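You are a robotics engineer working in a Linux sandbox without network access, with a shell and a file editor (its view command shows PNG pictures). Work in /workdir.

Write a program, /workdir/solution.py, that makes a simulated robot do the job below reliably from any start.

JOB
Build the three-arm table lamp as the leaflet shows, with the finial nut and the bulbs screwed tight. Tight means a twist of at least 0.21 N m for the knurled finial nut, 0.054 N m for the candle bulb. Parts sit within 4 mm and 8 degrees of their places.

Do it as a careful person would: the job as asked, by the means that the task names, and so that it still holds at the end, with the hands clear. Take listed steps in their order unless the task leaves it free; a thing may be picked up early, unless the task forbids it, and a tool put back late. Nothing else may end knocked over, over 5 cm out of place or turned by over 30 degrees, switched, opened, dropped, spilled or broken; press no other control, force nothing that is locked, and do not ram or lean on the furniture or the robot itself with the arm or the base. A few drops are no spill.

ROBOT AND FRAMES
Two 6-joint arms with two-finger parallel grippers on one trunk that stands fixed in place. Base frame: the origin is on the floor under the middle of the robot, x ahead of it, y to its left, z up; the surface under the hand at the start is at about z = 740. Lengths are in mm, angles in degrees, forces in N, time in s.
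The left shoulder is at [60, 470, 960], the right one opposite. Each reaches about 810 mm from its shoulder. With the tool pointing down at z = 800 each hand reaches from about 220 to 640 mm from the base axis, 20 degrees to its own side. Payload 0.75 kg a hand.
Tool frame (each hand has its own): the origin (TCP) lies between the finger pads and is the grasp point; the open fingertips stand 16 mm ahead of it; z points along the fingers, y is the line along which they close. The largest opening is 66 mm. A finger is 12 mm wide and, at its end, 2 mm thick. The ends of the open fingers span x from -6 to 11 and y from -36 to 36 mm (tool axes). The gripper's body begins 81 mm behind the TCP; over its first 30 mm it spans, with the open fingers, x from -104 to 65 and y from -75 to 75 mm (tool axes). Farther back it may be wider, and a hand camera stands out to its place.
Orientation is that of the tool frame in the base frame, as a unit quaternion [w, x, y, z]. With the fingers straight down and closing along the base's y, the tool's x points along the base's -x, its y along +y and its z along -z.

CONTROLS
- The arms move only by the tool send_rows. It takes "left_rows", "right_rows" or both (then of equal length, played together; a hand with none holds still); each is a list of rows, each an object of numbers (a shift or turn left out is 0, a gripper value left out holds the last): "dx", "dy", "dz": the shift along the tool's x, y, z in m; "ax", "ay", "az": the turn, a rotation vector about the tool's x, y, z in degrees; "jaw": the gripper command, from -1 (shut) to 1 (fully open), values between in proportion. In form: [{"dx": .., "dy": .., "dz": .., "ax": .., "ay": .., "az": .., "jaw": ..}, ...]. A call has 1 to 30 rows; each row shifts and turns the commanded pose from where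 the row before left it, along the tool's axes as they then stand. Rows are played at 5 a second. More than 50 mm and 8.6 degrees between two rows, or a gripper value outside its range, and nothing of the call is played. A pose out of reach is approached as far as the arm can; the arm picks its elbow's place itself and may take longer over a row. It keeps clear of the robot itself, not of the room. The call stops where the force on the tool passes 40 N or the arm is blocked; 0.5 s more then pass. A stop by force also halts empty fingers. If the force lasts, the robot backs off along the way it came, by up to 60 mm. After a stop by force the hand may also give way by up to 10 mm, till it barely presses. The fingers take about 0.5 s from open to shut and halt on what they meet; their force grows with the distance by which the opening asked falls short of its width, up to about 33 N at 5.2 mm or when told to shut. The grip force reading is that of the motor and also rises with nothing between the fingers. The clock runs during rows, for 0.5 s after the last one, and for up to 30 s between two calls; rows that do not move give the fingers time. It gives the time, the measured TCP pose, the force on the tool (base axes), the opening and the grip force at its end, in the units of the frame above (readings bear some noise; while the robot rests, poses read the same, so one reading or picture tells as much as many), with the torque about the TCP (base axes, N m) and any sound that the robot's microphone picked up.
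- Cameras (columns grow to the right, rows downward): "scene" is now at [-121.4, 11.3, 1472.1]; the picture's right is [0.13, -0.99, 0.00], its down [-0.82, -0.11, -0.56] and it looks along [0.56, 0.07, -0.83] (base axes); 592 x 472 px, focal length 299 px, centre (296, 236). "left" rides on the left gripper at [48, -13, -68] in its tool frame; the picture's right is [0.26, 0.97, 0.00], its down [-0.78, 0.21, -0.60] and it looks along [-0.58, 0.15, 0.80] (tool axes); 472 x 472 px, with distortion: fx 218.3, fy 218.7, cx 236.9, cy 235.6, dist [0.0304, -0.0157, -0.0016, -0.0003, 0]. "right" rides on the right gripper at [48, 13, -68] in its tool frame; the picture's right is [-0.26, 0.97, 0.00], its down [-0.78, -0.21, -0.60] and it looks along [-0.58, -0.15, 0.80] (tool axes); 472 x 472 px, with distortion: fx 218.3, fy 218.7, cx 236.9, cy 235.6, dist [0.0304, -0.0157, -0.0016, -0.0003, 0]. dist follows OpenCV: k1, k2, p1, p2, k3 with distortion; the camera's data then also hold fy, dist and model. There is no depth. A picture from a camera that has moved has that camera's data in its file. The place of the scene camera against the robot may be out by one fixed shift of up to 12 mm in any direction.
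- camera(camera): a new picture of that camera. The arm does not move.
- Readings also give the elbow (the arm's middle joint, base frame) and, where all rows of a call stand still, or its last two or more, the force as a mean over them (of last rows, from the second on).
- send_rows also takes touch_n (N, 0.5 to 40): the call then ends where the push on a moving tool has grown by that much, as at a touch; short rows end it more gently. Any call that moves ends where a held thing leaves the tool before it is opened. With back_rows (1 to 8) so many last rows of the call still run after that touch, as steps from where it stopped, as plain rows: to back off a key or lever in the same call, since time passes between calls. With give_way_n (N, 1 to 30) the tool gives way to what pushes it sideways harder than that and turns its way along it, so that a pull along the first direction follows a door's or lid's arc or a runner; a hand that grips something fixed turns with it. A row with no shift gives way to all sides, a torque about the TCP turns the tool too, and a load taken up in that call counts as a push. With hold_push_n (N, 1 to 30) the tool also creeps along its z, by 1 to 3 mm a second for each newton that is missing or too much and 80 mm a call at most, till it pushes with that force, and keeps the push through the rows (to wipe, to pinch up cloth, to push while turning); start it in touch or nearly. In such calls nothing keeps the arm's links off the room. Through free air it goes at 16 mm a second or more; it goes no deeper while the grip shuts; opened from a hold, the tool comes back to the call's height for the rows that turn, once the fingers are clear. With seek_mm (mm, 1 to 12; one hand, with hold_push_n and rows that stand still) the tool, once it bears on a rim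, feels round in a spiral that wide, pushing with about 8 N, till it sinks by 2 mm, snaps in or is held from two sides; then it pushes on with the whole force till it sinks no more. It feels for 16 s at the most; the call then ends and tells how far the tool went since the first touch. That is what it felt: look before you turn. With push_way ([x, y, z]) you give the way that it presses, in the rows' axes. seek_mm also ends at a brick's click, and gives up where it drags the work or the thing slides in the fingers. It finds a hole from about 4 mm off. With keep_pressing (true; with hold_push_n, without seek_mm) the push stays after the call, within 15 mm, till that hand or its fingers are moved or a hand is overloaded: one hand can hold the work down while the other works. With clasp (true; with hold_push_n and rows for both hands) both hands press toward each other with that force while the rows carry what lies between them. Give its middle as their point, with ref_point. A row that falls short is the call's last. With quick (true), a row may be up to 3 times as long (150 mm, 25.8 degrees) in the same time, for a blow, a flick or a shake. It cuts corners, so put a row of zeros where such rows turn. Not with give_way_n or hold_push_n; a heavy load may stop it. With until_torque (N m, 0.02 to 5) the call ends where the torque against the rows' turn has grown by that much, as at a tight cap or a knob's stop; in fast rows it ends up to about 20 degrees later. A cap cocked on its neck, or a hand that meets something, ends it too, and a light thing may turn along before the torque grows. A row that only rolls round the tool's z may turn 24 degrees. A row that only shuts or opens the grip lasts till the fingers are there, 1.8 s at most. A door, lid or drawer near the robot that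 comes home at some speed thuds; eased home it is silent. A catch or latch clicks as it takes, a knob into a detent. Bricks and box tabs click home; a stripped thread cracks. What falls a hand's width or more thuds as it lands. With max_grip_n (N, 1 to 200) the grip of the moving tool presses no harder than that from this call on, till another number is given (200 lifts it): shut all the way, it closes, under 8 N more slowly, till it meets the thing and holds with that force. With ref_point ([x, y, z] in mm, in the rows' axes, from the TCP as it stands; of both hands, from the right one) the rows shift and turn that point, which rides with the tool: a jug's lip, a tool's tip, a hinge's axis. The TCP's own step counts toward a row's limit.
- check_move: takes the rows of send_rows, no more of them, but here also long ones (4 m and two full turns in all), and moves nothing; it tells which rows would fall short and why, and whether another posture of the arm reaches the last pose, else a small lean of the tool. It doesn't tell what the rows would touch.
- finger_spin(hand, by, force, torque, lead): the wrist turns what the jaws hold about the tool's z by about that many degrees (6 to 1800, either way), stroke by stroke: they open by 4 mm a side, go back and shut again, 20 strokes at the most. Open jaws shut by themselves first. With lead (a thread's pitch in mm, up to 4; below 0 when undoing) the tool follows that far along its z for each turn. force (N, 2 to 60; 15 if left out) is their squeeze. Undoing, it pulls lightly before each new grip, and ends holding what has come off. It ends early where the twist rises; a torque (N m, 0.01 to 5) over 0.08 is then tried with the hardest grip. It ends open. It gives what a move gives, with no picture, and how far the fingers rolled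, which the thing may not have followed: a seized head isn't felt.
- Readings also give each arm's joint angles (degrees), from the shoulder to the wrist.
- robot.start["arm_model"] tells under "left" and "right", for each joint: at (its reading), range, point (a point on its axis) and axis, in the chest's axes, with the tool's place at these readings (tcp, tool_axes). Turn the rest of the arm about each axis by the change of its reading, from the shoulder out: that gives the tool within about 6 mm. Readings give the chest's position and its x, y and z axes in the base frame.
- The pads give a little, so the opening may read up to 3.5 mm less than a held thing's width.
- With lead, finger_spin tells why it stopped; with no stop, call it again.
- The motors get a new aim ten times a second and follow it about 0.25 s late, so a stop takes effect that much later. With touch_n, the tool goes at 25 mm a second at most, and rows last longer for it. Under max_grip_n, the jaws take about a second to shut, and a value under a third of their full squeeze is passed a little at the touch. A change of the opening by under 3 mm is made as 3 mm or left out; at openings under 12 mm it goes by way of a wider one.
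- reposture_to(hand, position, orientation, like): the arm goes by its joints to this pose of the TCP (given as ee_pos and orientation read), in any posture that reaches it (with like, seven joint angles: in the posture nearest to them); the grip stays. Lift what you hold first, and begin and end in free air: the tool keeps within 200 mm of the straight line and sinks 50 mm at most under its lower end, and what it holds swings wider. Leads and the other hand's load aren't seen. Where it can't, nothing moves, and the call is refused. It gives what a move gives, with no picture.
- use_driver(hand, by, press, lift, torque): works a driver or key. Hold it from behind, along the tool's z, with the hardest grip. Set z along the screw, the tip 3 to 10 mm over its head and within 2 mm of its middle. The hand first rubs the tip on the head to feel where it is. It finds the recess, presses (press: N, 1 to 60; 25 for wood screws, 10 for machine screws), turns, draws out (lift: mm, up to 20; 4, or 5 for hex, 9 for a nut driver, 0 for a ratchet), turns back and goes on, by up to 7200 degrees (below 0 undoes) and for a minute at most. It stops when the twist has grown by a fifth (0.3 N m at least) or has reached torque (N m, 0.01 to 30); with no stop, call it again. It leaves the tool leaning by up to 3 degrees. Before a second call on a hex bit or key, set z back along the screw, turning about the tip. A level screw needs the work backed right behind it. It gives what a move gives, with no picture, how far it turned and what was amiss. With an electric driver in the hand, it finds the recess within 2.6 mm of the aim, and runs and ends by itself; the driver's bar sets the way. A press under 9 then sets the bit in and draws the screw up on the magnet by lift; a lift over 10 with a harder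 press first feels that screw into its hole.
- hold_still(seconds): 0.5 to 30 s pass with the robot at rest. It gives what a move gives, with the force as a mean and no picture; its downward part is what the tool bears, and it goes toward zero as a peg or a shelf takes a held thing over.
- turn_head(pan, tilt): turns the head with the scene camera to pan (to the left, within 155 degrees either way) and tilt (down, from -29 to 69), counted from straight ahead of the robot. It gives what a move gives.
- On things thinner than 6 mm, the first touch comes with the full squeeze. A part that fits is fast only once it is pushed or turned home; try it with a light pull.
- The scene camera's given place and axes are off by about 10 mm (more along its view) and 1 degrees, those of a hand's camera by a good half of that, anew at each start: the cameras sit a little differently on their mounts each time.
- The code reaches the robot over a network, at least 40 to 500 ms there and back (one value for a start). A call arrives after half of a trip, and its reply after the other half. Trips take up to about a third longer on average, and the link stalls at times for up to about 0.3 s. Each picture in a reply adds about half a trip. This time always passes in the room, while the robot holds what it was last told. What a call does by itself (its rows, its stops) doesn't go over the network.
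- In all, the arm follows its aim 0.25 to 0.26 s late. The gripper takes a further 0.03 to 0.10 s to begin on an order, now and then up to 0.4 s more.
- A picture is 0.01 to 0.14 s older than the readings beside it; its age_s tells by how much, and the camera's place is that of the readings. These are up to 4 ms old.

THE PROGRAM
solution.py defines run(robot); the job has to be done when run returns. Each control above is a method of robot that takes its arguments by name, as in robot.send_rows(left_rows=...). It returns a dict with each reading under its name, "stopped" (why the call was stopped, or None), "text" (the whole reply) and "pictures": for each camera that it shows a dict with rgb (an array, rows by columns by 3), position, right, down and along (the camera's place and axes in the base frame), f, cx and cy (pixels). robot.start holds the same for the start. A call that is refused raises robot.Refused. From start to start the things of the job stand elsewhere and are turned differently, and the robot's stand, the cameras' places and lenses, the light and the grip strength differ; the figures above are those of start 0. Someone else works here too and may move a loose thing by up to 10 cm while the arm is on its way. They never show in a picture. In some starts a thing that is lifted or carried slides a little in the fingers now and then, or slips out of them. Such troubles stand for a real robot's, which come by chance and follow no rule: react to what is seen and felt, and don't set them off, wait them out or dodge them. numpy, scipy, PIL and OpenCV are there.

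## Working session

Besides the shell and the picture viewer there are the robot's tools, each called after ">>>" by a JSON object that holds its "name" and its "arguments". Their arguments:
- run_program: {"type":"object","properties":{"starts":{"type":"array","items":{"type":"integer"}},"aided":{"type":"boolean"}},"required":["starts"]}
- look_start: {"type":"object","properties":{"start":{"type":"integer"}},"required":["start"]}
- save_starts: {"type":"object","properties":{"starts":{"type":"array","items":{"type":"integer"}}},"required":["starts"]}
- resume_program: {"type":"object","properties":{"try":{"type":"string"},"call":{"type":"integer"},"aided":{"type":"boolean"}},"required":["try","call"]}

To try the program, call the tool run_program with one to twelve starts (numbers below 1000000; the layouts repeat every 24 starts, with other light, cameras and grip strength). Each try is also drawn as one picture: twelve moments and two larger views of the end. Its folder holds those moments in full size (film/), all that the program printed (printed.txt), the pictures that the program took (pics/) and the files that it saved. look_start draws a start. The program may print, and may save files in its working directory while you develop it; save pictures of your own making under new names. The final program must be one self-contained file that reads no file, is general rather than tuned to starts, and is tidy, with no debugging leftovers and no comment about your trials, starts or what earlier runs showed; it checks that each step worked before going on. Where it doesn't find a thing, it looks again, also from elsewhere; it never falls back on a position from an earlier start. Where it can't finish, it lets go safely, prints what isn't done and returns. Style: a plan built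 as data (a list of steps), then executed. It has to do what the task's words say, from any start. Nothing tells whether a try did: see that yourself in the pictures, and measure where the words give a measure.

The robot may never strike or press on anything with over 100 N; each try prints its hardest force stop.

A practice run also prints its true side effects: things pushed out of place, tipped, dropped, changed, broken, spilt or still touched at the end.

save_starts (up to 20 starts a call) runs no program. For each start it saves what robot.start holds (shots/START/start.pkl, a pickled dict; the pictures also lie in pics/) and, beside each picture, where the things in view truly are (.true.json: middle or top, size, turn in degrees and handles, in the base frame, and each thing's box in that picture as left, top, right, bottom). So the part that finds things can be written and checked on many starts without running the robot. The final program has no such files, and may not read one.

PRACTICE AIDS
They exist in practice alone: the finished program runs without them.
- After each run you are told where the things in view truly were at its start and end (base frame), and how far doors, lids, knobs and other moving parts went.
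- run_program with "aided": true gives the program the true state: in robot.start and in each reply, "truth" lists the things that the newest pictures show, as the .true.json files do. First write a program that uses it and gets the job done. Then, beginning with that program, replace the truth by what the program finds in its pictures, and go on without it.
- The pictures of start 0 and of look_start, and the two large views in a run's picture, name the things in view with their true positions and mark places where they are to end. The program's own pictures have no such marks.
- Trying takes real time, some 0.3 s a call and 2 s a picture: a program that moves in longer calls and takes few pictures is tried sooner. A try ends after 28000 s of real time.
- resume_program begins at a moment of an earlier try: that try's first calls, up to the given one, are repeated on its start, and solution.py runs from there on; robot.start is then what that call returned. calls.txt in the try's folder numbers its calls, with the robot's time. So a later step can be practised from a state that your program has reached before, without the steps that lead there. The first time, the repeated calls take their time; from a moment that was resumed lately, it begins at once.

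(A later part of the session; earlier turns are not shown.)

```bash
cd /workdir/dev; cat src/00* src/10* src/20* src/50* src/55*
```

```text
"""Builds the three-arm table lamp.  Lengths are in mm, angles in degrees, poses are 4x4 matrices."""
import functools
import itertools
import math
from collections import Counter
from contextlib import suppress
from dataclasses import dataclass, replace

import cv2
import numpy as np
from scipy import ndimage
from scipy.spatial import ConvexHull, cKDTree
from scipy.spatial.transform import Rotation

cv2.setNumThreads(1)
X, Y, Z = 0, 1, 2
UP = np.array([0.0, 0.0, 1.0])


class Trouble(Exception):
    """A step did not work as meant."""


# ------------------------------------------------------------------ geometry

def spin(axis, degrees):
    """The pose (or poses) turned about one of the axes."""
    angle = np.radians(degrees)
    T = np.tile(np.eye(4), np.shape(angle) + (1, 1))
    i, j = (axis + 1) % 3, (axis + 2) % 3
    T[..., i, i] = T[..., j, j] = np.cos(angle)
    T[..., j, i], T[..., i, j] = np.sin(angle), -np.sin(angle)
    return T


def shift(x, y=None, z=None):
    """The pose (or poses) shifted by a vector, or by three numbers."""
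    vector = np.asarray(x, float) if y is None else np.stack(np.broadcast_arrays(x, y, z), -1)
    T = np.tile(np.eye(4), vector.shape[:-1] + (1, 1))
    T[..., :3, 3] = vector
    return T


def turned_about(centre, degrees):
    """The motion (or motions) about the upright line through a point."""
    return shift(centre) @ spin(Z, degrees) @ shift(-centre)


def from_step(step):
    """The pose for six numbers: a shift and a rotation vector."""
    step = np.asarray(step, float)
    T = shift(step[..., :3])
    T[..., :3, :3] = Rotation.from_rotvec(step[..., 3:].reshape(-1, 3), degrees=True).as_matrix().reshape(T[..., :3, :3].shape)
    return T


def to_step(T):
    return np.concatenate([T[..., :3, 3], Rotation.from_matrix(T[..., :3, :3]).as_rotvec(degrees=True)], -1)


def inverse(T):
    return np.linalg.inv(T)


def carried(T, points):
    """Points of a frame, as seen from outside it."""
    return np.asarray(points, float) @ np.swapaxes(T[..., :3, :3], -1, -2) + (
        T[..., None, :3, 3] if np.ndim(points) > 1 else T[..., :3, 3])


def length(vector):
    return np.linalg.norm(vector, axis=-1)


def unit(vector):
    return np.asarray(vector, float) / np.maximum(length(vector), 1e-9)[..., None]


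def angle_between(a, b):
    return np.degrees(np.arccos(np.clip(np.sum(unit(a) * unit(b), -1), -1, 1)))


def bearing(vector):
    return np.degrees(np.arctan2(vector[..., Y], vector[..., X]))


def wrapped(degrees, period=360.0):
    return (degrees + period / 2) % period - period / 2


# ------------------------------------------------------------------ the arms

UPPER_ARM, FOREARM, HAND, CRANK = 305.94, 300.0, 199.7, 11.31
JOINT_RANGE = np.array([[-104, -74, 18, -154, 8, -172], [114, 69, 174, 154, 125, 172]], float)
FLANGE_TO_TOOL = shift(HAND, 0, 0) @ spin(Y, 90)

# A finger's cross sections in the tool frame: z, x from and to, y from and to beyond half the opening.
FINGER = np.array([[16.3, -1.5, 8.4, 0, 2.1], [0, -6.5, 12, 1, 7.5], [-20, -13.8, 16.2, 3.1, 17.4],
                   [-40, -21.6, 21, 5.4, 24.2], [-50, -26, 28.5, 6, 25.5], [-80, -28, 29, 6, 27]])


def finger_walls(upper, lower):
    """The planes round the finger between two cross sections, as normals and offsets."""
    slope = (upper - lower)[1:] / (upper[0] - lower[0])
    normals = np.array([[-1, 0, slope[0]], [1, 0, -slope[1]], [0, -1, slope[2]], [0, 1, -slope[3]], UP, -UP])
    offsets = np.r_[upper[1:] * [-1, 1, -1, 1] + normals[:4, Z] * upper[0], upper[0], -lower[0]]
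    return normals, offsets


FINGER_WALLS = [finger_walls(*pair) for pair in zip(FINGER, FINGER[1:])]


class Arm:
    """One arm's kinematics.  The motors' readings are off; `errors` holds what the calibration found."""

    # Spread of the errors: six joint offsets, the camera's shift and turn, the arm's shift and lean on its stand.
    SPREAD = np.array([2, 0.5, 0.5, 4, 4, 4, 6, 6, 6, 0.35, 0.35, 0.35, 2.5, 2.5, 2.5, 0.35, 0.35])

    def __init__(self, side):
        self.side = side
        mirror = 1 if side == "right" else -1
        self.shoulder = np.array([60.0, -470.0 * mirror, 960.0])
        self.signs = np.array([mirror, 1, 1, mirror, 1, mirror])
        self.given_mount = shift(47.6, 12.7 * mirror, -67.6) @ spin(Z, 15 * mirror) @ spin(Y, -36.8) @ spin(Z, 90)
        self.errors, self.balance = np.zeros(len(self.SPREAD)), np.ones(3, np.float32)
        self.level = np.eye(4)

    def links(self, joints):
        """Frames of the shoulder, elbow, wrist and tool at these joint angles."""
        a = np.moveaxis(np.asarray(joints, float) * self.signs, -1, 0)
        shoulder = shift(self.shoulder) @ spin(Z, a[0]) @ spin(Y, a[1] + CRANK)
        elbow = shoulder @ shift(0, 0, UPPER_ARM) @ spin(Y, a[2] - CRANK - 90)
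        wrist = elbow @ shift(FOREARM, 0, 0) @ spin(X, a[3])
        return shoulder, elbow, wrist, wrist @ spin(Y, a[4]) @ spin(X, a[5]) @ FLANGE_TO_TOOL

    def forward(self, joints):
        return self.links(joints)[3]

    def backward(self, T):
        """Joint angles for tool poses, wrist bent downward; NaN where they are out of reach."""
        wrist = T[..., :3, 3] - HAND * T[..., :3, Z] - self.shoulder
        span = length(wrist)
        with np.errstate(invalid="ignore"):
            rise = np.degrees(np.arccos((UPPER_ARM ** 2 + span ** 2 - FOREARM ** 2) / (2 * UPPER_ARM * span)))
            bend = np.degrees(np.arccos((UPPER_ARM ** 2 + FOREARM ** 2 - span ** 2) / (2 * UPPER_ARM * FOREARM)))
        q1, q2, q3 = bearing(wrist), angle_between(wrist, UP) - rise - CRANK, 180 - bend + CRANK
        M = spin(Y, 90 - q2 - q3) @ spin(Z, -q1) @ T @ spin(Y, -90)
        q4, q6 = np.arctan2(M[..., 1, 0], -M[..., 2, 0]), np.arctan2(M[..., 0, 1], M[..., 0, 2])
        q5 = np.arccos(np.clip(M[..., 0, 0], -1, 1))
        return np.stack([q1, q2, q3, *np.degrees([q4, q5, q6])], -1) * self.signs

    def stand(self, errors):
        """Takes poses from where the arm believes them to where they are."""
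        lean = spin(X, errors[..., 15]) @ spin(Y, errors[..., 16])
        return self.level @ shift(self.shoulder + errors[..., 12:15]) @ lean @ shift(-self.shoulder)

    def tool(self, joints):
        """Where the tool truly is at these readings."""
        return self.stand(self.errors) @ self.forward(joints + self.errors[:6])

    def joints_for(self, T):
        """The readings at which the tool truly has these poses; NaN beyond the joints' range."""
        joints = self.backward(inverse(self.stand(self.errors)) @ T) - self.errors[:6]
        fits = ((joints >= JOINT_RANGE[0]) & (joints <= JOINT_RANGE[1])).all(-1)
        return np.where(fits[..., None], joints, np.nan)

    def mount(self, errors):
        """The camera's pose in the tool frame."""
        askew = spin(X, errors[..., 9]) @ spin(Y, errors[..., 10]) @ spin(Z, errors[..., 11])
        return shift(errors[..., 6:9]) @ self.given_mount @ askew

    def camera(self, joints, errors):
        return self.stand(errors) @ self.forward(joints + errors[..., :6]) @ self.mount(errors)



# ------------------------------------------------------------------ moving a hand

FULL_OPENING = 66.0
ROW_GRAIN = np.array([0.1, 0.1, 0.1, 0.01, 0.01, 0.01])     # the robot rounds its rows
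JITTER = np.diag([0.07, 0.09, 0.08, 0.1, 0.1, 0.15]) ** 2 + np.outer(*[[0, 0, 0.2, 0, -0.2, 0]] * 2)   # of a stop


class Hand:
    """Drives one arm.  Its joints sag and stick, so each is aimed a little beyond where it should go."""

    def __init__(self, robot, side):
        self.robot, self.side, self.arm = robot, side, Arm(side)
        self.read(robot.start)
        self.aim = self.motors.copy()
        self.trim = np.zeros(6)                      # from the tool's reading to the camera's, which is finer
        self.way = np.zeros(6)                       # the way each joint last went
        self.lag = np.r_[np.zeros(6), np.ones(7)]    # each joint's offset; its friction and the arm's sag over the usual
        self.doubt = np.diag([0.5] * 6 + [0.25] * 7) ** 2
        self.view = None                             # its camera's newest picture
        self.load = self.tracing = None              # the part it holds, and how the camera saw it in the fingers
        self.goal = None                             # where it is putting that part
        self.way_out = None                          # where it can back off to from a tight place

    def read(self, reply):
        w, *vector = reply[self.side + "_orientation"]
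        T = shift(reply[self.side + "_ee_pos"])
        T[:3, :3] = Rotation.from_quat([*vector, w]).as_matrix()
        self.motors = self.arm.backward(T)
        self.opening = reply[self.side + "_gripper_width"]
        self.force = np.array(reply[self.side + "_wrist_force"])
        self.twist = np.array(reply[self.side + "_torque"]) @ T[:3, Z]

    @property
    def joints(self):
        return self.motors + self.trim

    @property
    def pose(self):
        return self.arm.tool(self.joints)

    @property
    def camera(self):
        return self.arm.camera(self.joints, self.arm.errors)

    def trailing(self, joints):
        """The matrix that turns `lag` into how far the joints trail their aims.  The shoulder's grows with stretch."""
        stretch = length((self.arm.links(joints)[2][:3, 3] - self.arm.shoulder)[:2])
        friction = self.way * [0.08, 0.0017 * stretch, 0.3, 0.1, 0.15, 0.15]
        return np.c_[np.eye(6), np.diag(friction), [0, 0.0033 * (310 - stretch), 0, 0, 0, 0]]

    def learn(self):
        """Learns from how far the joints trail at a stop in free air."""
        trailing = self.trailing(self.joints)
        gain = self.doubt @ trailing.T @ inverse(trailing @ self.doubt @ trailing.T + JITTER)
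        self.lag += gain @ np.clip(self.aim - self.motors - trailing @ self.lag, -1.5, 1.5)
        self.doubt -= gain @ trailing @ self.doubt

    def unsettle(self, degrees):
        self.doubt += np.diag([degrees] * 6 + [degrees / 10] * 7) ** 2

    def look(self):
        picture = self.robot.camera(camera=self.side)["pictures"][self.side]
        camera = shift(picture["position"])
        camera[:3, :3] = Rotation.from_matrix(np.array([picture[key] for key in ("right", "down", "along")]).T).as_matrix()
        self.trim = self.arm.backward(camera @ inverse(self.arm.given_mount)) - self.motors
        self.view = View(self.arm, picture, self.joints, self.opening)
        return self.view

    def send(self, aims, opening=None, **options):
        """Plays rows that lead through a list of joint aims, and sets the fingers during the last ones."""
        commands, rows = [self.arm.forward(self.aim)], []
        for pose in self.arm.forward(aims):
            whole = to_step(inverse(commands[-1]) @ pose)
            for left in range(int(max(length(whole[:3]) / 48, length(whole[3:]) / 8.3)) + 1, 0, -1):
                step = np.round(to_step(inverse(commands[-1]) @ pose) / left / ROW_GRAIN) * ROW_GRAIN
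                commands.append(commands[-1] @ from_step(step))
                rows.append(dict(zip(("dx", "dy", "dz", "ax", "ay", "az"), map(float, [*step[:3] / 1000, *step[3:]]))))
        if opening is not None:
            rows[max(len(rows) - 4, 0)]["jaw"] = float(min(opening / FULL_OPENING * 2 - 1, 1))
        for first in range(0, len(rows), 30):
            try:
                reply = self.robot.send_rows(**{self.side + "_rows": rows[first:first + 30]}, **options)
            except self.robot.Refused as refusal:
                raise Trouble(f"a move was refused: {refusal}") from refusal
            self.read(reply)
            if reply["stopped"]:
                self.aim = self.motors.copy()
                raise Trouble(f"the {self.side} hand was stopped: {reply['stopped']}")
            if any("out of reach" in key for key in reply):
                self.aim = self.motors + self.trailing(self.joints) @ self.lag
                raise Trouble(f"the {self.side} hand fell short")
            self.aim = self.arm.backward(commands[:first + 31][-1])

    def follow(self, path, speed=1.0, free=True, opening=None):
        """Goes along a list of joint angles, gently at both ends.  What it misses in free air, it learns from."""
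        if np.isnan(path).any():
            raise Trouble(f"the {self.side} hand can't reach there")
        path = np.vstack([self.joints, path])
        poses = self.arm.forward(path)
        steps = to_step(inverse(poses[:-1]) @ poses[1:])
        cost = np.maximum(length(steps[:, :3]) / 34, length(steps[:, 3:]) / 7) / speed + 1e-6
        reach = np.r_[0, np.cumsum(cost)]
        count = int(reach[-1]) + 4
        pace = np.minimum(1, np.minimum(np.arange(1, count + 1) / 2, np.arange(count, 0, -1) ** 2 / 12))
        marks = np.cumsum(pace) / pace.sum() * reach[-1]
        rows = np.stack([np.interp(marks, reach, column) for column in path.T], 1)
        here, aims = path[0], []
        for row, ahead in zip([path[0], *rows], [rows[2], *rows[1:], rows[-1]]):
            self.way = np.where(np.abs(ahead - here) > 0.015, np.sign(ahead - here), self.way)
            here = np.where(((row - here) * self.way > 0) | (np.abs(row - here) > 1), row, here)
            aims.append(here - self.trim + self.trailing(here) @ self.lag)
        self.unsettle(min(0.025 + 0.03 * reach[-1] * speed, 0.4))
        self.send(np.array(aims + aims[-1:]), opening)
        if free:
            self.learn()

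    def trace(self, poses, speed=0.4, free=True):
        self.follow(self.arm.joints_for(poses), speed, free)

    def glide(self, T, speed=0.4, free=True):
        """Goes straight to a pose."""
        step = to_step(inverse(self.pose) @ T)
        count = int(max(length(step[:3]) / 5, length(step[3:]) / 2)) + 1
        self.trace(self.pose @ from_step(np.outer(np.arange(1, count + 1) / count, step)), speed, free)

    def settle(self, T):
        """Goes to a pose close by, and corrects what it misses."""
        for _ in range(3):
            if length((self.pose - T)[:3, 3]) > 1.2:
                self.glide(T, 0.2, free=False)

    def twirl(self, centre, degrees, rise=0.0, speed=0.8, free=False):
        """Turns about the upright line through a point, rising by so much."""
        shares = np.linspace(0, 1, int(abs(degrees) / 4) + 2)[1:]
        self.trace(shift(0, 0, rise * shares) @ turned_about(centre, degrees * shares) @ self.pose, speed, free)

    def swing(self, corners, opening=None):
        """Goes by the joints through a list of postures."""
        legs = [np.linspace(a, b, 20)[1:] for a, b in zip([self.joints, *corners], corners)]
        self.follow(np.vstack(legs), opening=opening)

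    def open(self, opening):
        self.unsettle(0.08)
        self.send(np.tile(self.aim, (3, 1)), opening)

    def shut(self, force):
        self.unsettle(0.08)
        self.send(np.tile(self.aim, (3, 1)), 0, max_grip_n=force)


# ------------------------------------------------------------------ choosing grasps

@dataclass(frozen=True)
class Grip:
    """The fingers take a part at this height on its axis, with their tips so far beyond."""
    height: float
    depth: float
    width: float
    force: float = 200.0
    give: float = 4.0       # how far the arm may press on where the part is held up, without turning it in the fingers
    base: tuple = (0, 0, 0)     # where that axis begins


GRIPS = dict(stem=Grip(18, 10, 40, give=3), bead=Grip(15, 9, 39.5, give=2.3), hub=Grip(16, 8, 54.8),
             arm=Grip(0, 0, 11), cover=Grip(5, 3.3, 47), nut=Grip(4.9, 3.3, 28), pan=Grip(7, 3.8, 58.4),
             sleeve=Grip(20, 6, 29, 22), bulb=Grip(35, 5.5, 33.5, 16), shade=Grip(46, 8, 54.6, 22),
             socket=Grip(21, 6, 20, base=(SOCKET, 0, 10)))
FINGERTIP = np.array([3.3, 0, 16.3])
GAZE = np.array([-0.6, 0, 0.8])     # the way a hand's camera looks
SPINS = np.arange(0, 360, 10)


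def grip_on(part):
    return GRIPS["socket" if part.fallen else part.kind]


@functools.cache
def grasps_with(grip):
    """The tool's poses in a part's frame: a row for each lean of the hand, a column for each turn about the part."""
    leans = np.arange(-135, 136, 7.5)
    if grip is GRIPS["arm"]:
        leans, flips = np.repeat(np.arange(-15, 41, 5), 2), np.tile([0, 180], 12)
        grasps = shift(1.5, 0, 0.3 + 0.085 * np.abs(leans)) @ spin(Y, leans) @ spin(Z, flips) @ spin(X, 180) @ shift(-FINGERTIP)
        return grasps[hand_gap(carried(inverse(grasps), SHAPES["arm"].skin), FULL_OPENING).min(1) > 3, None]
    lowest = 1.6 + grip.depth * np.cos(np.radians(leans)) + 5 * np.abs(np.sin(np.radians(leans)))
    leans, heights = leans[lowest < grip.height + 3], np.maximum(grip.height, lowest)[lowest < grip.height + 3]
    grasps = shift(0, 0, heights) @ spin(Y, leans) @ spin(X, 180) @ shift(UP * grip.depth - FINGERTIP)
    return shift(grip.base) @ spin(Z, SPINS) @ grasps[:, None]


def grasps_of(part):
    return grasps_with(grip_on(part))


@dataclass
class Goal:
    """Where a part is to go."""
    host: Part
    seat: np.ndarray
    entry: float = 0.0      # how far above its seat it meets the host
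    slack: float = 6.0      # from how far above its seat it drops home by itself
    play: float = 1.1       # how far from the middle it still goes on
    period: float = 10.0    # it may be turned about its axis by any multiple of this
    turn: float = 0.0       # how far it is screwed on before it is let go

    @property
    def pose(self):
        return self.seat if self.host is None else self.host.pose @ self.seat

    def tool(self, part, height, aim=(0, 0, 0)):
        """The tool's pose at which it holds the part so high above here."""
        return shift(aim) @ raised(self.pose, height) @ inverse(part.seat)

    def offset(self, part):
        """From here to the part."""
        return (part.pose - self.pose)[:3, 3]


def raised(T, height):
    return shift(0, 0, height) @ T


def backed(T, distance):
    return T @ shift(0, 0, -np.asarray(distance, float))


def withdrawn(T, hand):
    """Off an upright part that a hand has gripped from above, leaning toward its shoulder to stay within reach."""
    tips, lean = carried(T, FINGERTIP), 15 * unit(np.cross(UP, hand.arm.shoulder - T[..., :3, 3]))
    return from_step(np.concatenate([tips, lean], -1)) @ shift(-tips) @ backed(T, 55)


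def taking(T, lift=45):
    """The poses by which a hand takes a part at T, and how much closer than usual it may come to things in each."""
    return [(backed(T, 65), 0), (backed(T, 30), 0), (raised(T, 5), 0), (T, 5), (raised(T, lift / 2), 0), (raised(T, lift), 0)]


def giving(T, goal):
    """The same for putting it down."""
    poses = [(raised(T, height), 0) for height in (goal.entry + 32, goal.entry + 6, goal.entry / 2 + 5, 5)] + [(T, 5)]
    if goal.turn:
        turns = np.linspace(0, goal.turn, int(abs(goal.turn) / 25) + 2)[1:]
        poses += [(turned_about(goal.pose[:3, 3], turn) @ T, 5) for turn in turns]
    return poses + [(backed(poses[-1][0], distance), 0) for distance in (20, 50)]


def strain(joints):
    """How awkward postures are: a stretched elbow, a straight wrist, a joint near its end."""
    margin = np.minimum(joints - JOINT_RANGE[0], JOINT_RANGE[1] - joints)
    cost = np.maximum(0, [16, 15, 16, 16, 16, 16] - margin) @ [0.5, 0.5, 1.2, 0.5, 1.2, 0.4]
    return np.nan_to_num(cost + 6 * np.maximum(0, [9, 6, 7, 9, 8, 10] - margin).sum(-1), nan=np.inf)


class Ways:
    """What it costs each hand to go through a row of poses, for a table of grasps."""

    def __init__(self, hands, stops, width, obstacles, lean_cost, shunned, blind_cost=0):
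        poses, self.slack = np.stack([pose for pose, _ in stops], -3), np.array([slack for _, slack in stops])
        dislike = lean_cost * angle_between(poses[..., 0, :3, Z], -UP)
        dislike += blind_cost * ramp(angle_between(poses[..., 0, :3, :3] @ GAZE, -UP), 62, 92)
        for T in shunned:
            alike = (length(poses[..., :3, 3] - T[:3, 3]) < 20) & (np.sum(poses[..., :3, :3] * T[:3, :3], (-1, -2)) > 2.8)
            dislike += 12 * alike.any(-1)
        self.width, self.obstacles, self.known = width, obstacles, {}
        self.joints = {hand: hand.arm.joints_for(poses) for hand in hands}
        self.least = {}
        for hand, joints in self.joints.items():
            jumps = np.abs(np.diff(joints, axis=-2)).max((-1, -2)) > 50
            self.least[hand] = np.where(jumps, np.inf, strain(joints).max(-1) + dislike)

    def costs(self, hand, row):
        """The cost of each grasp in a row of the table, and the opening that suits it."""
        if (hand, row) not in self.known:
            least = self.least[hand][row]
            costs, openings, gaps = np.full(len(least), np.inf), np.zeros(len(least)), np.zeros(len(least))
            for room, extra in ((8, 0), (4, 7), (2, 25)):
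                opening = min(self.width + 2 * room, FULL_OPENING)
                tried = np.flatnonzero((least + extra < costs) & (gaps > -room - 4) & (openings != opening))
                if len(tried):
                    each = self.obstacles.gap(hand.arm, self.joints[hand][row, tried].reshape(-1, 6), opening, enough=10)
                    gaps[tried] = (each.reshape(len(tried), -1) + self.slack).min(1)
                    cost = least + extra + np.where(gaps > -2.5, 0.6 * np.maximum(0, 9 - gaps) ** 2, np.inf)
                    openings[cost < costs] = opening
                    costs = np.minimum(costs, cost)
            self.known[hand, row] = costs, openings
        return self.known[hand, row]


@dataclass
class Transfer:
    """How a hand takes a part and puts it down."""
    cost: float = np.inf
    hand: Hand = None
    grasp: np.ndarray = None
    spin: float = 0.0       # the part's turn about its axis at the goal
    openings: tuple = ()


def best_transfer(grasps, take, give, period, ceiling=np.inf):
    """The cheapest grasp that serves at both ends.  Without a way to take the part, it is in the hand already."""
    spins = SPINS[:grasps.shape[1]]
    mismatch = np.where((spins - spins[:, None]) % period == 0, 0, np.inf)
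    rows = [(least.min() + (take.least[hand][row].min() if take else 0), hand, row)
            for hand in give.least for row, least in enumerate(give.least[hand])]
    best = Transfer(ceiling)
    for least, hand, row in sorted(rows, key=lambda entry: entry[0]):
        if least >= best.cost:
            break
        first, first_opening = take.costs(hand, row) if take else (np.where(spins == 0, 0, np.inf), 0 * spins)
        if first.min() < best.cost:
            last, last_opening = give.costs(hand, row)
            total = first[:, None] + last + mismatch
            a, b = np.unravel_index(total.argmin(), total.shape)
            if total[a, b] < best.cost:
                best = Transfer(total[a, b], hand, grasps[row, a], spins[b] - spins[a], (first_opening[a], last_opening[b]))
    return best if best.hand else Transfer()
```

```bash
cd /workdir/dev; cat src/60* src/45*
```

```text
# ------------------------------------------------------------------ planning

# For each part, the kind of its host and its goal there.
MOUNTS = dict(stem=Goal("foot", shift(0, 0, 36), 124), bead=Goal("foot", shift(0, 0, 72), 88),
              hub=Goal("foot", shift(0, 0, 102), 58, period=120), arm=Goal("hub", shift(HOLE, 0, 27), 20.8, 4, period=360),
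              cover=Goal("foot", shift(0, 0, 136), 24), nut=Goal("foot", shift(0, 0, 158), 2, turn=-220),
              pan=Goal("arm", shift(SOCKET, 0, 10), 34, 7), sleeve=Goal("arm", shift(SOCKET, 0, 13.4), 30.6),
              bulb=Goal("arm", shift(SOCKET, 0, 39.3), 4.7, 2.85), shade=Goal("arm", shift(SOCKET, 0, 13.4), 87, 4.2, 2))
THIRDS, FACINGS = np.array([0, 120, 240]), np.arange(0, 120, 5)
FOOT_RADIUS, LAMP_RADIUS = 66.0, 116.0
EASY_TRANSFER, STOPOVER_COST = 40.0, 25.0


def excess(value, easy, limit):
    """A cost that begins where a value is no longer easy, and is 10 at its limit."""
    return 10 * np.maximum(0, (value - easy) / (limit - easy)) ** 3


def level_distance(points, others):
    """From each of the points to the nearest of the others, as seen from above."""
    return cKDTree(others[:, :2]).query(points[..., :2])[0]


def girth(part):
    return length((part.skin - part.middle)[:, :2]).max()


def least_cost(part, ways):
    return best_transfer(grasps_of(part), ways, ways, 360, 100).cost / 2


class Planner:
    """Chooses hands, grasps and places.  It moves nothing."""

    def __init__(self, room, hands):
        self.room, self.hands = room, hands
        self.foot = room.of_kind("foot")[0]
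        self.shunned = []       # tool poses at which something went wrong

    def spans(self, points):
        """How far the points are from each hand's shoulder, as seen from above."""
        return length((points[..., None, :] - [hand.arm.shoulder for hand in self.hands])[..., :2])

    def nearest_hand(self, point):
        return self.hands[self.spans(point).argmin()]

    def loose(self):
        return [part for part in self.room.besides([self.foot]) if part.host is None]

    # Where the lamp is built.

    def facing_costs(self, sites):
        """For each site and each bearing of the lamp's arms, how hard the sockets are to reach."""
        spans = self.spans(sites[..., None, None, :] + (HOLE + SOCKET) * spin(Z, FACINGS[:, None] + THIRDS)[..., :3, X])
        return (excess(spans.min(-1), 500, 548) + 0.2 * excess(spans.max(-1), 640, 760) + 0.002 * spans.min(-1)).sum(-1)

    def lane(self, sites):
        return np.linspace(self.foot.pose[:3, 3], sites, 12, axis=-2)

    def blocks(self, part, sites, radius):
        """Whether a part is in the foot's lane to each site, or within a radius of the site."""
        gaps = length((self.lane(sites) - part.middle)[..., :2]) - girth(part)
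        return (gaps.min(-1) < FOOT_RADIUS + 8) | (gaps[..., -1] < radius)

    def site(self):
        """Where the foot should stand for a hand to reach the nut and each bulb from straight above."""
        sites = grid_over((320, -260), (600, 260), 6, MAT_TOP).reshape(-1, 3)
        sites = sites[self.room.mat.depth(sites) > 35]
        spans, low = self.spans(sites), self.room.fixed[self.room.fixed[:, Z] < MAT_TOP + 60]
        costs = (self.facing_costs(sites).min(-1) + excess(spans.min(-1), 500, 548) + excess(spans[:, 1], 540, 620)
                 + excess(-self.room.mat.depth(sites), -FOOT_RADIUS - 5, -42)
                 + excess(-level_distance(self.lane(sites), low).min(-1), -FOOT_RADIUS - 30, -FOOT_RADIUS - 8)
                 + 0.01 * length(sites - self.foot.pose[:3, 3])
                 + sum(1.5 * self.blocks(part, sites, LAMP_RADIUS) for part in self.loose() if part.kind != "arm"))
        return sites[costs.argmin()]

    def built_at(self, site):
        """Points on the lamp as it will stand at the site with its arms."""
        poses = dict(foot=shift(site) @ spin(Z, FACINGS[self.facing_costs(site).argmin(), None]))
        for kind in ("hub", "nut", "arm", "pan"):
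            poses[kind] = poses[MOUNTS[kind].host] @ spin(Z, THIRDS if kind == "arm" else 0) @ MOUNTS[kind].seat
        return np.vstack([points for kind in poses for points in carried(poses[kind], SHAPES[kind].skin)])

    def later_points(self, part, site):
        """What will stand round a part once the lamp has its arms."""
        gone = [part, *self.room.family(self.foot), *self.room.of_kind("arm"), *self.room.of_kind("hub")]
        return np.vstack([self.room.points(gone), self.built_at(site)])

    def later_cost(self, part, pose, site):
        """How hard it will be to take the part from this pose then."""
        hands = [self.nearest_hand(site)] if part.kind == "nut" else self.hands
        obstacles = Obstacles(self.later_points(part, site), self.room.headroom)
        return least_cost(part, self.ways_to_take(part, pose, obstacles, hands, part.kind == "nut"))

    def in_the_way(self, part, site):
        """Whether a loose part would be hard to take once the lamp has its arms."""
        at_risk = part.kind == "nut" or part.kind not in ("hub", "arm") and self.blocks(part, site, 280)
        return at_risk and self.later_cost(part, part.pose, site) > 15

    def place_aside(self, part, site):
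        """A place on the mat where the part is out of the way and easy to take."""
        swept = carried(shift(self.lane(site)), self.foot.shape.skin[::9])
        taken, options = np.vstack([self.room.points([part]), self.built_at(site), *swept]), []
        hands = [self.spans(site).argmin()] if part.kind == "nut" else [0, 1]
        for goal in self.free_places(part, taken, lambda spots: 0.02 * length(spots - site) + 0.01 * length(
                spots - part.middle) + excess(self.spans(spots)[:, hands].min(-1), 510, 610)):
            later = self.later_cost(part, goal.pose, site)
            if later < 14:
                last_leg = least_cost(part, self.ways_to_give(part, goal, grasps_of(part), self.hands))
                options.append((later + min(self.direct(part, goal).cost, EASY_TRANSFER + STOPOVER_COST + last_leg), goal))
                if options[-1][0] < 20 or len(options) == 5:
                    break
        if not options:
            raise Trouble(f"no room to set the {part.kind} aside")
        return min(options, key=lambda option: option[0])[1]

    def nearest_place(self, part):
        """A place on the mat where the hand that holds a part can put it down, well clear of the lamp."""
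        taken, hand = self.room.points([part]), self.hands.index(part.host)
        places = self.free_places(part, taken, lambda spots: 0.01 * length(spots - part.middle) + excess(
            self.spans(spots)[:, hand], 460, 600) + excess(-length(spots - self.foot.pose[:3, 3]), -230, -130))
        for goal in places:
            if self.direct(part, goal, EASY_TRANSFER).hand:
                return goal
        raise Trouble(f"no room to put the {part.kind} down")

    def free_places(self, part, taken, dislike):
        """Places on the mat that are clear of the taken points, the better ones first."""
        spots = grid_over((215, -450), (660, 450), 10, MAT_TOP).reshape(-1, 3)
        seats, period = [] if part.kind in ("bulb", "arm") else [np.eye(4)], 360 if part.kind == "arm" else 10
        if part.kind in ("bulb", "arm") or part.pose[Z, Z] < 0.5 and part.kind != "pan":
            for tilt in (72, -72) if part.fallen else [0] if part.kind == "arm" else [90]:
                seats += list(spin(Z, SPINS[::9]) @ resting(part.kind, tilt))
        radius = length(carried(seats[-1], part.shape.skin)[:, :2]).max()
        room = level_distance(spots, taken[::3]) - radius
        costs = np.where((room > 10) & (self.room.mat.depth(spots) > radius + 6), dislike(spots) + excess(-room, -50, -10), np.inf)
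        for _ in range(24):
            if np.isfinite(costs.min()):
                spot = spots[costs.argmin()]
                costs[length(spots - spot) < 35] = np.inf
                yield from (Goal(None, shift(spot) @ seat, period=period) for seat in seats)

    # Where the parts go.

    def mounted(self, kind):
        return [part for part in self.room.family(self.foot) if part.kind == kind]

    def askew(self, part):
        return part.host is None and self.room.mat.afloat(part) > 100

    def lift(self, part):
        """How high a part is lifted when it is taken."""
        return 45 + self.askew(part) * MOUNTS[part.kind].entry * 0.7

    def spare(self, kind):
        """The parts of a kind that are still to be mounted, or the one that is in a hand or askew on the lamp."""
        spare = [part for part in self.room.of_kind(kind) if part not in self.mounted(kind)]
        return [part for part in spare if part.host in self.hands or self.askew(part)] or spare

    def goals(self, kind):
        """The places on the lamp that may be filled next by a part of this kind."""
        goal = MOUNTS[kind]
        hosts, mounted, turns = self.mounted(goal.host), self.mounted(kind), [0]
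        if goal.host == "arm":
            supply = self.nearest_hand(np.mean([part.middle for part in self.spare(kind)], 0))
            hosts = sorted((arm for arm in hosts if not any(part.host is arm for part in mounted)),
                           key=lambda arm: -length((arm.pose @ goal.seat)[:3, 3] - supply.arm.shoulder))
        if kind == "arm":
            turns = [turn for turn in THIRDS if all(abs(wrapped(turn - bearing(arm.seat[:3, 3]))) > 60 for arm in mounted)]
        if kind == "hub":
            turns = [self.turn_to_face(self.foot)]
        return [replace(goal, host=hosts[0], seat=spin(Z, turn) @ goal.seat) for turn in turns]

    def turn_to_face(self, part):
        """How far a part on the lamp's rod is from the bearing at which the hands reach all sockets best."""
        costs = self.facing_costs(self.foot.pose[:3, 3])
        return wrapped(FACINGS[costs.argmin()] - bearing(part.pose[:3, X]), 120)

    def choose(self, kind):
        """The easiest of the spare parts of a kind, with its goal and what taking it there costs."""
        return min([(self.direct(part, goal).cost, part, goal) for part in self.spare(kind) for goal in self.goals(kind)],
                   key=lambda option: option[0])

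    def turn_for_arm(self):
        """How far to turn the hub so that the next arm goes in easily."""
        hub, costs = self.mounted("hub")[0], {}
        seat = hub.seat
        for turn in (0, -30, 30, -60, 60, -90, 90, -120, 120):
            if min(costs.values(), default=np.inf) > 18 + abs(turn) / 20:
                hub.seat = seat @ spin(Z, turn)
                costs[turn] = self.choose("arm")[0] + (turn != 0) * (12 + abs(turn) / 20)
        hub.seat = seat
        return min(costs, key=costs.get)

    # How they get there.

    def ways_to_take(self, part, pose, obstacles, hands=None, upright=False):
        return Ways(hands or self.hands, taking(pose @ grasps_of(part), self.lift(part)), grip_on(part).width, obstacles,
                    0.9 if upright else 0.08, self.shunned)

    def ways_to_give(self, part, goal, grasps, hands):
        return Ways(hands, giving(goal.pose @ grasps, goal), grip_on(part).width, self.room.obstacles([part]),
                    1.5 if goal.turn else 0.04, self.shunned, 45 if goal.host else 0)

    def direct(self, part, goal, ceiling=np.inf):
        """The best transfer of a part, from the hand or from where it lies, straight to a goal."""
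        if part.host in self.hands:
            grasps = spin(Z, SPINS)[None] @ inverse(part.seat)
            return best_transfer(grasps, None, self.ways_to_give(part, goal, grasps, [part.host]), goal.period, ceiling)
        grasps, take = grasps_of(part), self.ways_to_take(part, part.pose, self.room.obstacles([part]))
        return best_transfer(grasps, take, self.ways_to_give(part, goal, grasps, self.hands), goal.period, ceiling)

    def next_leg(self, part, goal):
        """How to move a part toward a goal, and where to: there, or to a place where it can be taken anew."""
        best, leg = self.direct(part, goal), goal
        if best.cost > EASY_TRANSFER and (part.kind != "arm" or part.fallen):
            grasps, obstacles, total = grasps_of(part), self.room.obstacles([part]), best.cost
            give = self.ways_to_give(part, goal, grasps, self.hands)
            hands = self.spans(part.middle).argmin(), self.spans(goal.pose[:3, 3]).argmin()
            for stop in self.free_places(part, self.room.points([part]), lambda spots: excess(
                    self.spans(spots)[:, hands], 480, 680).sum(1) + 0.01 * length(spots - part.middle)):
                first = self.direct(part, stop, total - STOPOVER_COST)
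                if first.hand:
                    take = self.ways_to_take(part, stop.pose, obstacles)
                    second = best_transfer(grasps, take, give, goal.period, total - STOPOVER_COST - first.cost)
                    if second.hand:
                        best, leg, total = first, stop, first.cost + second.cost + STOPOVER_COST
                if total < STOPOVER_COST + EASY_TRANSFER and leg is not goal:
                    break
        if not best.hand:
            raise Trouble(f"no way to bring the {part.kind} to its place")
        return best, leg

    def handle(self, handles, moved, motions):
        """By which of the handles, and how, a hand can take part of the lamp through a row of motions."""
        obstacles, options = self.room.obstacles(self.room.family(moved)), []
        for part in handles:
            T, width = part.pose @ grasps_of(part), grip_on(part).width
            take = Ways(self.hands, taking(T)[:4], width, self.room.obstacles([part]), 0.08, self.shunned)
            stops = [*(motion @ T for motion in motions[::4]), backed(motions[-1] @ T, 50)]
            move = Ways(self.hands, [(pose, 0) for pose in stops], width, obstacles, 0, [])
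            options.append((part, best_transfer(grasps_of(part), take, move, 360)))
        part, transfer = min(options, key=lambda option: option[1].cost)
        if not transfer.hand:
            raise Trouble(f"no way to move the {moved.kind}")
        return part, transfer

    def stroke(self, part):
        """The best clockwise stroke on an upright part: the hand, the grasp that begins it, and its arc."""
        grasps, obstacles, options = grasps_of(part), self.room.obstacles([part]), []
        grasps = grasps[grasps[:, 0, Z, Z] < -0.85]
        T, counts = shift(part.pose[:3, 3]) @ grasps, np.arange(1, 29)
        runs = (np.arange(len(SPINS))[:, None] - np.r_[0, counts]) % len(SPINS)
        for hand in self.hands:
            ways = Ways([hand], [(T, 7), (withdrawn(T, hand), 0)], grip_on(part).width, obstacles, 0.8, [])
            for row, joints in enumerate(ways.joints[hand][:, :, 0]):
                costs = ways.costs(hand, row)[0][runs]
                smooth = np.abs(np.diff(joints[runs], axis=1)).max(-1) < 40
                costs = np.maximum.accumulate(np.where(smooth, np.maximum(costs[:, 1:], costs[:, :1]), np.inf), 1) + 400 / counts
                first, count = np.unravel_index(costs.argmin(), costs.shape)
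                options.append((costs.min(), hand, grasps[row, first], SPINS[counts[count]]))
        cost, *best = min(options, key=lambda option: option[0])
        if cost > 150:
            raise Trouble(f"no hand can turn the {part.kind}")
        return best

    # Where to look from.

    def viewpoint(self, hand, goal, T):
        """A pose near T from which the camera sees the goal past the held part, and not as it will on the way down."""
        part, view, entry = hand.load, hand.view, carried(goal.pose, UP * goal.entry)
        marks = goal.host.skin[np.argsort(length(goal.host.skin - entry))[:150:3]]
        offsets = np.array(list(itertools.product(range(-44, 45, 22), range(-44, 45, 22), (0, 25))))
        joints = hand.arm.joints_for(shift(offsets) @ T)
        usable = strain(joints) < max(4, strain(hand.arm.joints_for(T)))
        usable[usable] = self.room.obstacles([part]).gap(hand.arm, joints[usable], hand.opening, part.seat_skin) > 12
        eye = carried(T @ inverse(view.tool), view.eye) - entry
        worth = np.minimum(angle_between(eye + offsets, eye - 25 * UP), 28) / 28 - 0.004 * length(offsets)
        for k in np.flatnonzero(usable):
            points = carried(view.tool @ inverse(T), marks - offsets[k])
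            worth[k] += 2 * np.mean(view.shows(view.pixels(points)) & ~hidden(view.eye, points, part.shape, view.tool @ part.seat))
        return shift(offsets[np.where(usable, worth, -1).argmax()]) @ T if usable.any() else T

    def outlooks(self, hand, point, count, distance=150):
        """Postures from which the camera sees a point from different sides."""
        leans = np.arange(-45, 46, 15)[:, None]
        poses = (shift(point) @ spin(Z, SPINS[::3]) @ spin(Y, leans + 180) @ shift(0.45 * distance, 0, -distance)).reshape(-1, 4, 4)
        joints = hand.arm.joints_for(poses)
        joints = joints[strain(joints) < 4]
        if len(joints):
            joints = joints[self.room.obstacles().gap(hand.arm, joints, FULL_OPENING) > 25]
        eyes, chosen = hand.arm.camera(joints, hand.arm.errors)[:, :3, 3], []
        worth = 150 - angle_between(eyes - point, UP)
        for _ in range(min(count, len(joints))):
            chosen.append(np.argmax(worth - 0.08 * effort(joints, joints[chosen[-1]] if chosen else hand.joints)))
            worth = np.minimum(worth, length(eyes - eyes[chosen[-1]]))
        return joints[chosen]


# ------------------------------------------------------------------ keeping clear of things

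def corners_of(low, high):
    return np.array(list(itertools.product(*zip(low, high))), float)


# The hand behind its fingers, as boxes in the tool frame: rail, body, camera and the housing opposite it.
HAND_BOXES = np.array([[(-30, -75, -112), (30, 75, -80)], [(-36, -33, -200), (36, 33, -80)],
                       [(30, -28, -92), (65, 28, -63)], [(-115, -26, -150), (-36, 26, -80)]], float)
HAND_CORNERS = np.vstack([corners_of(*box) for box in HAND_BOXES])
FINGER_CORNERS = np.vstack([corners_of((x0, y0, z), (x1, y1, z)) for z, x0, x1, y0, y1 in FINGER])
FINGER_PLANES = np.unique(ConvexHull(FINGER_CORNERS).equations.round(4), axis=0).astype(np.float32)
BODY_ALLOWANCE, LINK_RADIUS = 2.0, 45.0


def hand_gap(local, opening):
    """How far points of the tool frame are from the hand, at least."""
    local = local.astype(np.float32)
    mirrored = np.stack([local[..., X], np.abs(local[..., Y]) - opening / 2, local[..., Z]])
    gap = (np.tensordot(FINGER_PLANES[:, :3], mirrored, 1).T + FINGER_PLANES[:, 3]).T.max(0)
    for low, high in HAND_BOXES.astype(np.float32):
        beyond = [np.maximum(low[k] - local[..., k], local[..., k] - high[k]) for k in range(3)]
        gap = np.minimum(gap, np.maximum.reduce(beyond) - BODY_ALLOWANCE)
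    return gap


def hand_corners(opening):
    finger = FINGER_CORNERS + [0, opening / 2, 0]
    return np.vstack([finger, finger * [1, -1, 1], HAND_CORNERS + [0, 0, BODY_ALLOWANCE]])


def body_gap(points):
    """How far the points are from the robot's platform and mast."""
    x, y, z = np.moveaxis(points, -1, 0)
    return np.minimum(np.maximum(x - 170, z - 860), np.maximum(x - 80, abs(y) - 260))


class Obstacles:
    """Points that a hand has to keep away from, sorted into cells."""

    CELL, FAR = 14.0, 30.0

    def __init__(self, points, headroom):
        self.headroom, self.tree = headroom, cKDTree(points)
        cells = np.floor(points / self.CELL).astype(int)
        keys = (cells - cells.min(0)) @ [1, 1000, 1000000]
        order = np.argsort(keys, kind="stable")
        _, first, counts = np.unique(keys[order], return_index=True, return_counts=True)
        self.centres = (cells[order[first]] + 0.5) * self.CELL
        self.members = points[order[first[:, None] + (np.arange(28) / 28 * counts[:, None]).astype(int)]]

    def gap(self, arm, joints, opening, load=None, enough=FAR):
        """The smallest gap at each of these postures, up to what is enough.  The load is points in the tool frame."""
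        _, elbow, wrist, tool = (arm.stand(arm.errors) @ link for link in arm.links(joints + arm.errors[:6]))
        corners = carried(tool, hand_corners(opening))
        as_read = carried(arm.forward(joints), hand_corners(opening))       # the robot guards its body by its readings
        gaps = np.minimum(np.minimum(self.headroom(corners), body_gap(as_read) - 5).min(1), enough)
        reach = enough + self.CELL * 0.87
        near = np.flatnonzero(((self.centres > corners.min((0, 1)) - reach) & (self.centres < corners.max((0, 1)) + reach)).all(1))
        back = inverse(tool)
        posture, cell = np.nonzero(hand_gap(carried(back, self.centres[near]), opening) < reach)
        if len(cell):
            np.minimum.at(gaps, posture, hand_gap(carried(back[posture], self.members[near[cell]]), opening).min(1))
        forearm = np.linspace(elbow[:, :3, 3], wrist[:, :3, 3], 8, axis=1)
        gaps = np.minimum(gaps, self.tree.query(forearm, distance_upper_bound=enough + LINK_RADIUS)[0].min(1) - LINK_RADIUS)
        if load is not None:
            points = carried(tool, load)
            gaps = np.minimum(gaps, self.headroom(points).min(1))
            gaps = np.minimum(gaps, self.tree.query(points, distance_upper_bound=enough)[0].min(1) - 2)
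        return gaps


def effort(joints, others):
    """About how far, in mm, the hand sweeps between two postures."""
    return length((joints - others) * [8, 8, 6, 2.5, 3.5, 1.5])


def stops_between(arm, ends):
    """Postures that a way between two others might go through: above each end, nearer the shoulder, and high up."""
    poses = arm.tool(ends)
    inward = unit((arm.shoulder - poses[:, :3, 3]) * [1, 1, 0])
    stops = [arm.joints_for(shift(inward * back + UP * lift) @ poses)
             for lift, back in itertools.product((0, 35, 80, 140, 200), (0, 50, 120, 200)) if lift or back]
    for step in np.random.default_rng(0).normal([0, 0, 90, 0, 0, 0], [45, 45, 35, 15, 15, 10], (25, 6)):
        stops.append(arm.joints_for(shift(poses[:, :3, 3]) @ from_step(step) @ shift(-poses[:, :3, 3]) @ poses))
    for turn, stretch in itertools.product(np.linspace(*np.sort(ends[:, 0]) + [-12, 12], 5), (-25, -5, 15)):
        stops.append([[turn, stretch, 85 - stretch, *ends[:, 3:].mean(0)], [turn, stretch, 85 - stretch, 0, 80, 0]])
    stops = np.vstack(stops)
    return stops[~np.isnan(stops).any(1)]


def plan_route(arm, start, goal, gap_at, margin=16.0):
    """The corners of a way between two postures on which `gap_at` stays above the margin, or else a smaller one."""
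    nodes, known = np.array([start, goal]), {}
    at_ends = np.maximum(gap_at(nodes), -3)

    def free(i, j):
        if (i, j) not in known:
            span = effort(nodes[i], nodes[j])
            along = np.linspace(0, span, int(span / 18) + 3)[1:-1]
            needed = np.full(len(along), margin)
            for end, index, distance in ((0, i, along), (1, j, span - along)):
                if index == end:
                    needed = np.minimum(needed, at_ends[end] - 1.5 + 0.08 * distance)
            way = nodes[i] + np.outer(along / max(span, 1e-6), nodes[j] - nodes[i])
            known[i, j] = i == j or all((gap_at(way[k::3]) >= needed[k::3]).all() for k in range(min(3, len(way))))
        return known[i, j]

    if free(0, 1):
        return nodes[1:]
    stops = stops_between(arm, nodes)
    nodes = np.vstack([nodes, stops[gap_at(stops) >= margin + 3]])
    costs = effort(nodes[2:, None], nodes[2:]) + effort(start, nodes[2:])[:, None] + effort(goal, nodes[2:])
    for i, j in np.column_stack(np.unravel_index(np.argsort(costs, None), costs.shape)) + 2:
        if len(known) > 300:
            break
        if known.get((j, 1), True) and free(0, i) and free(j, 1) and free(i, j):
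            return nodes[[i, j, 1]]
    if margin > 5:
        return plan_route(arm, start, goal, gap_at, margin / 2)
    raise Trouble("there is no free way for the arm")


class Room:
    """What stands on the table."""

    def __init__(self, mat, parts, fixed):
        self.mat, self.parts, self.fixed = mat, parts, fixed

    def headroom(self, points):
        """How far the points are from the table, the mat and the robot's body."""
        return np.minimum(points[..., Z] - self.mat.floor(points), body_gap(points))

    def family(self, part):
        """A part with all that is mounted on it."""
        return [part] + [kin for other in self.parts if other.host is part for kin in self.family(other)]

    def of_kind(self, kind):
        return [part for part in self.parts if part.kind == kind]

    def besides(self, parts):
        return [part for part in self.parts if part not in parts and (part.kind == "foot" or not part.lost)]

    def points(self, without=()):
        return np.vstack([self.fixed] + [part.skin for part in self.besides(without)])

    def obstacles(self, without=()):
        return Obstacles(self.points(without), self.headroom)
```

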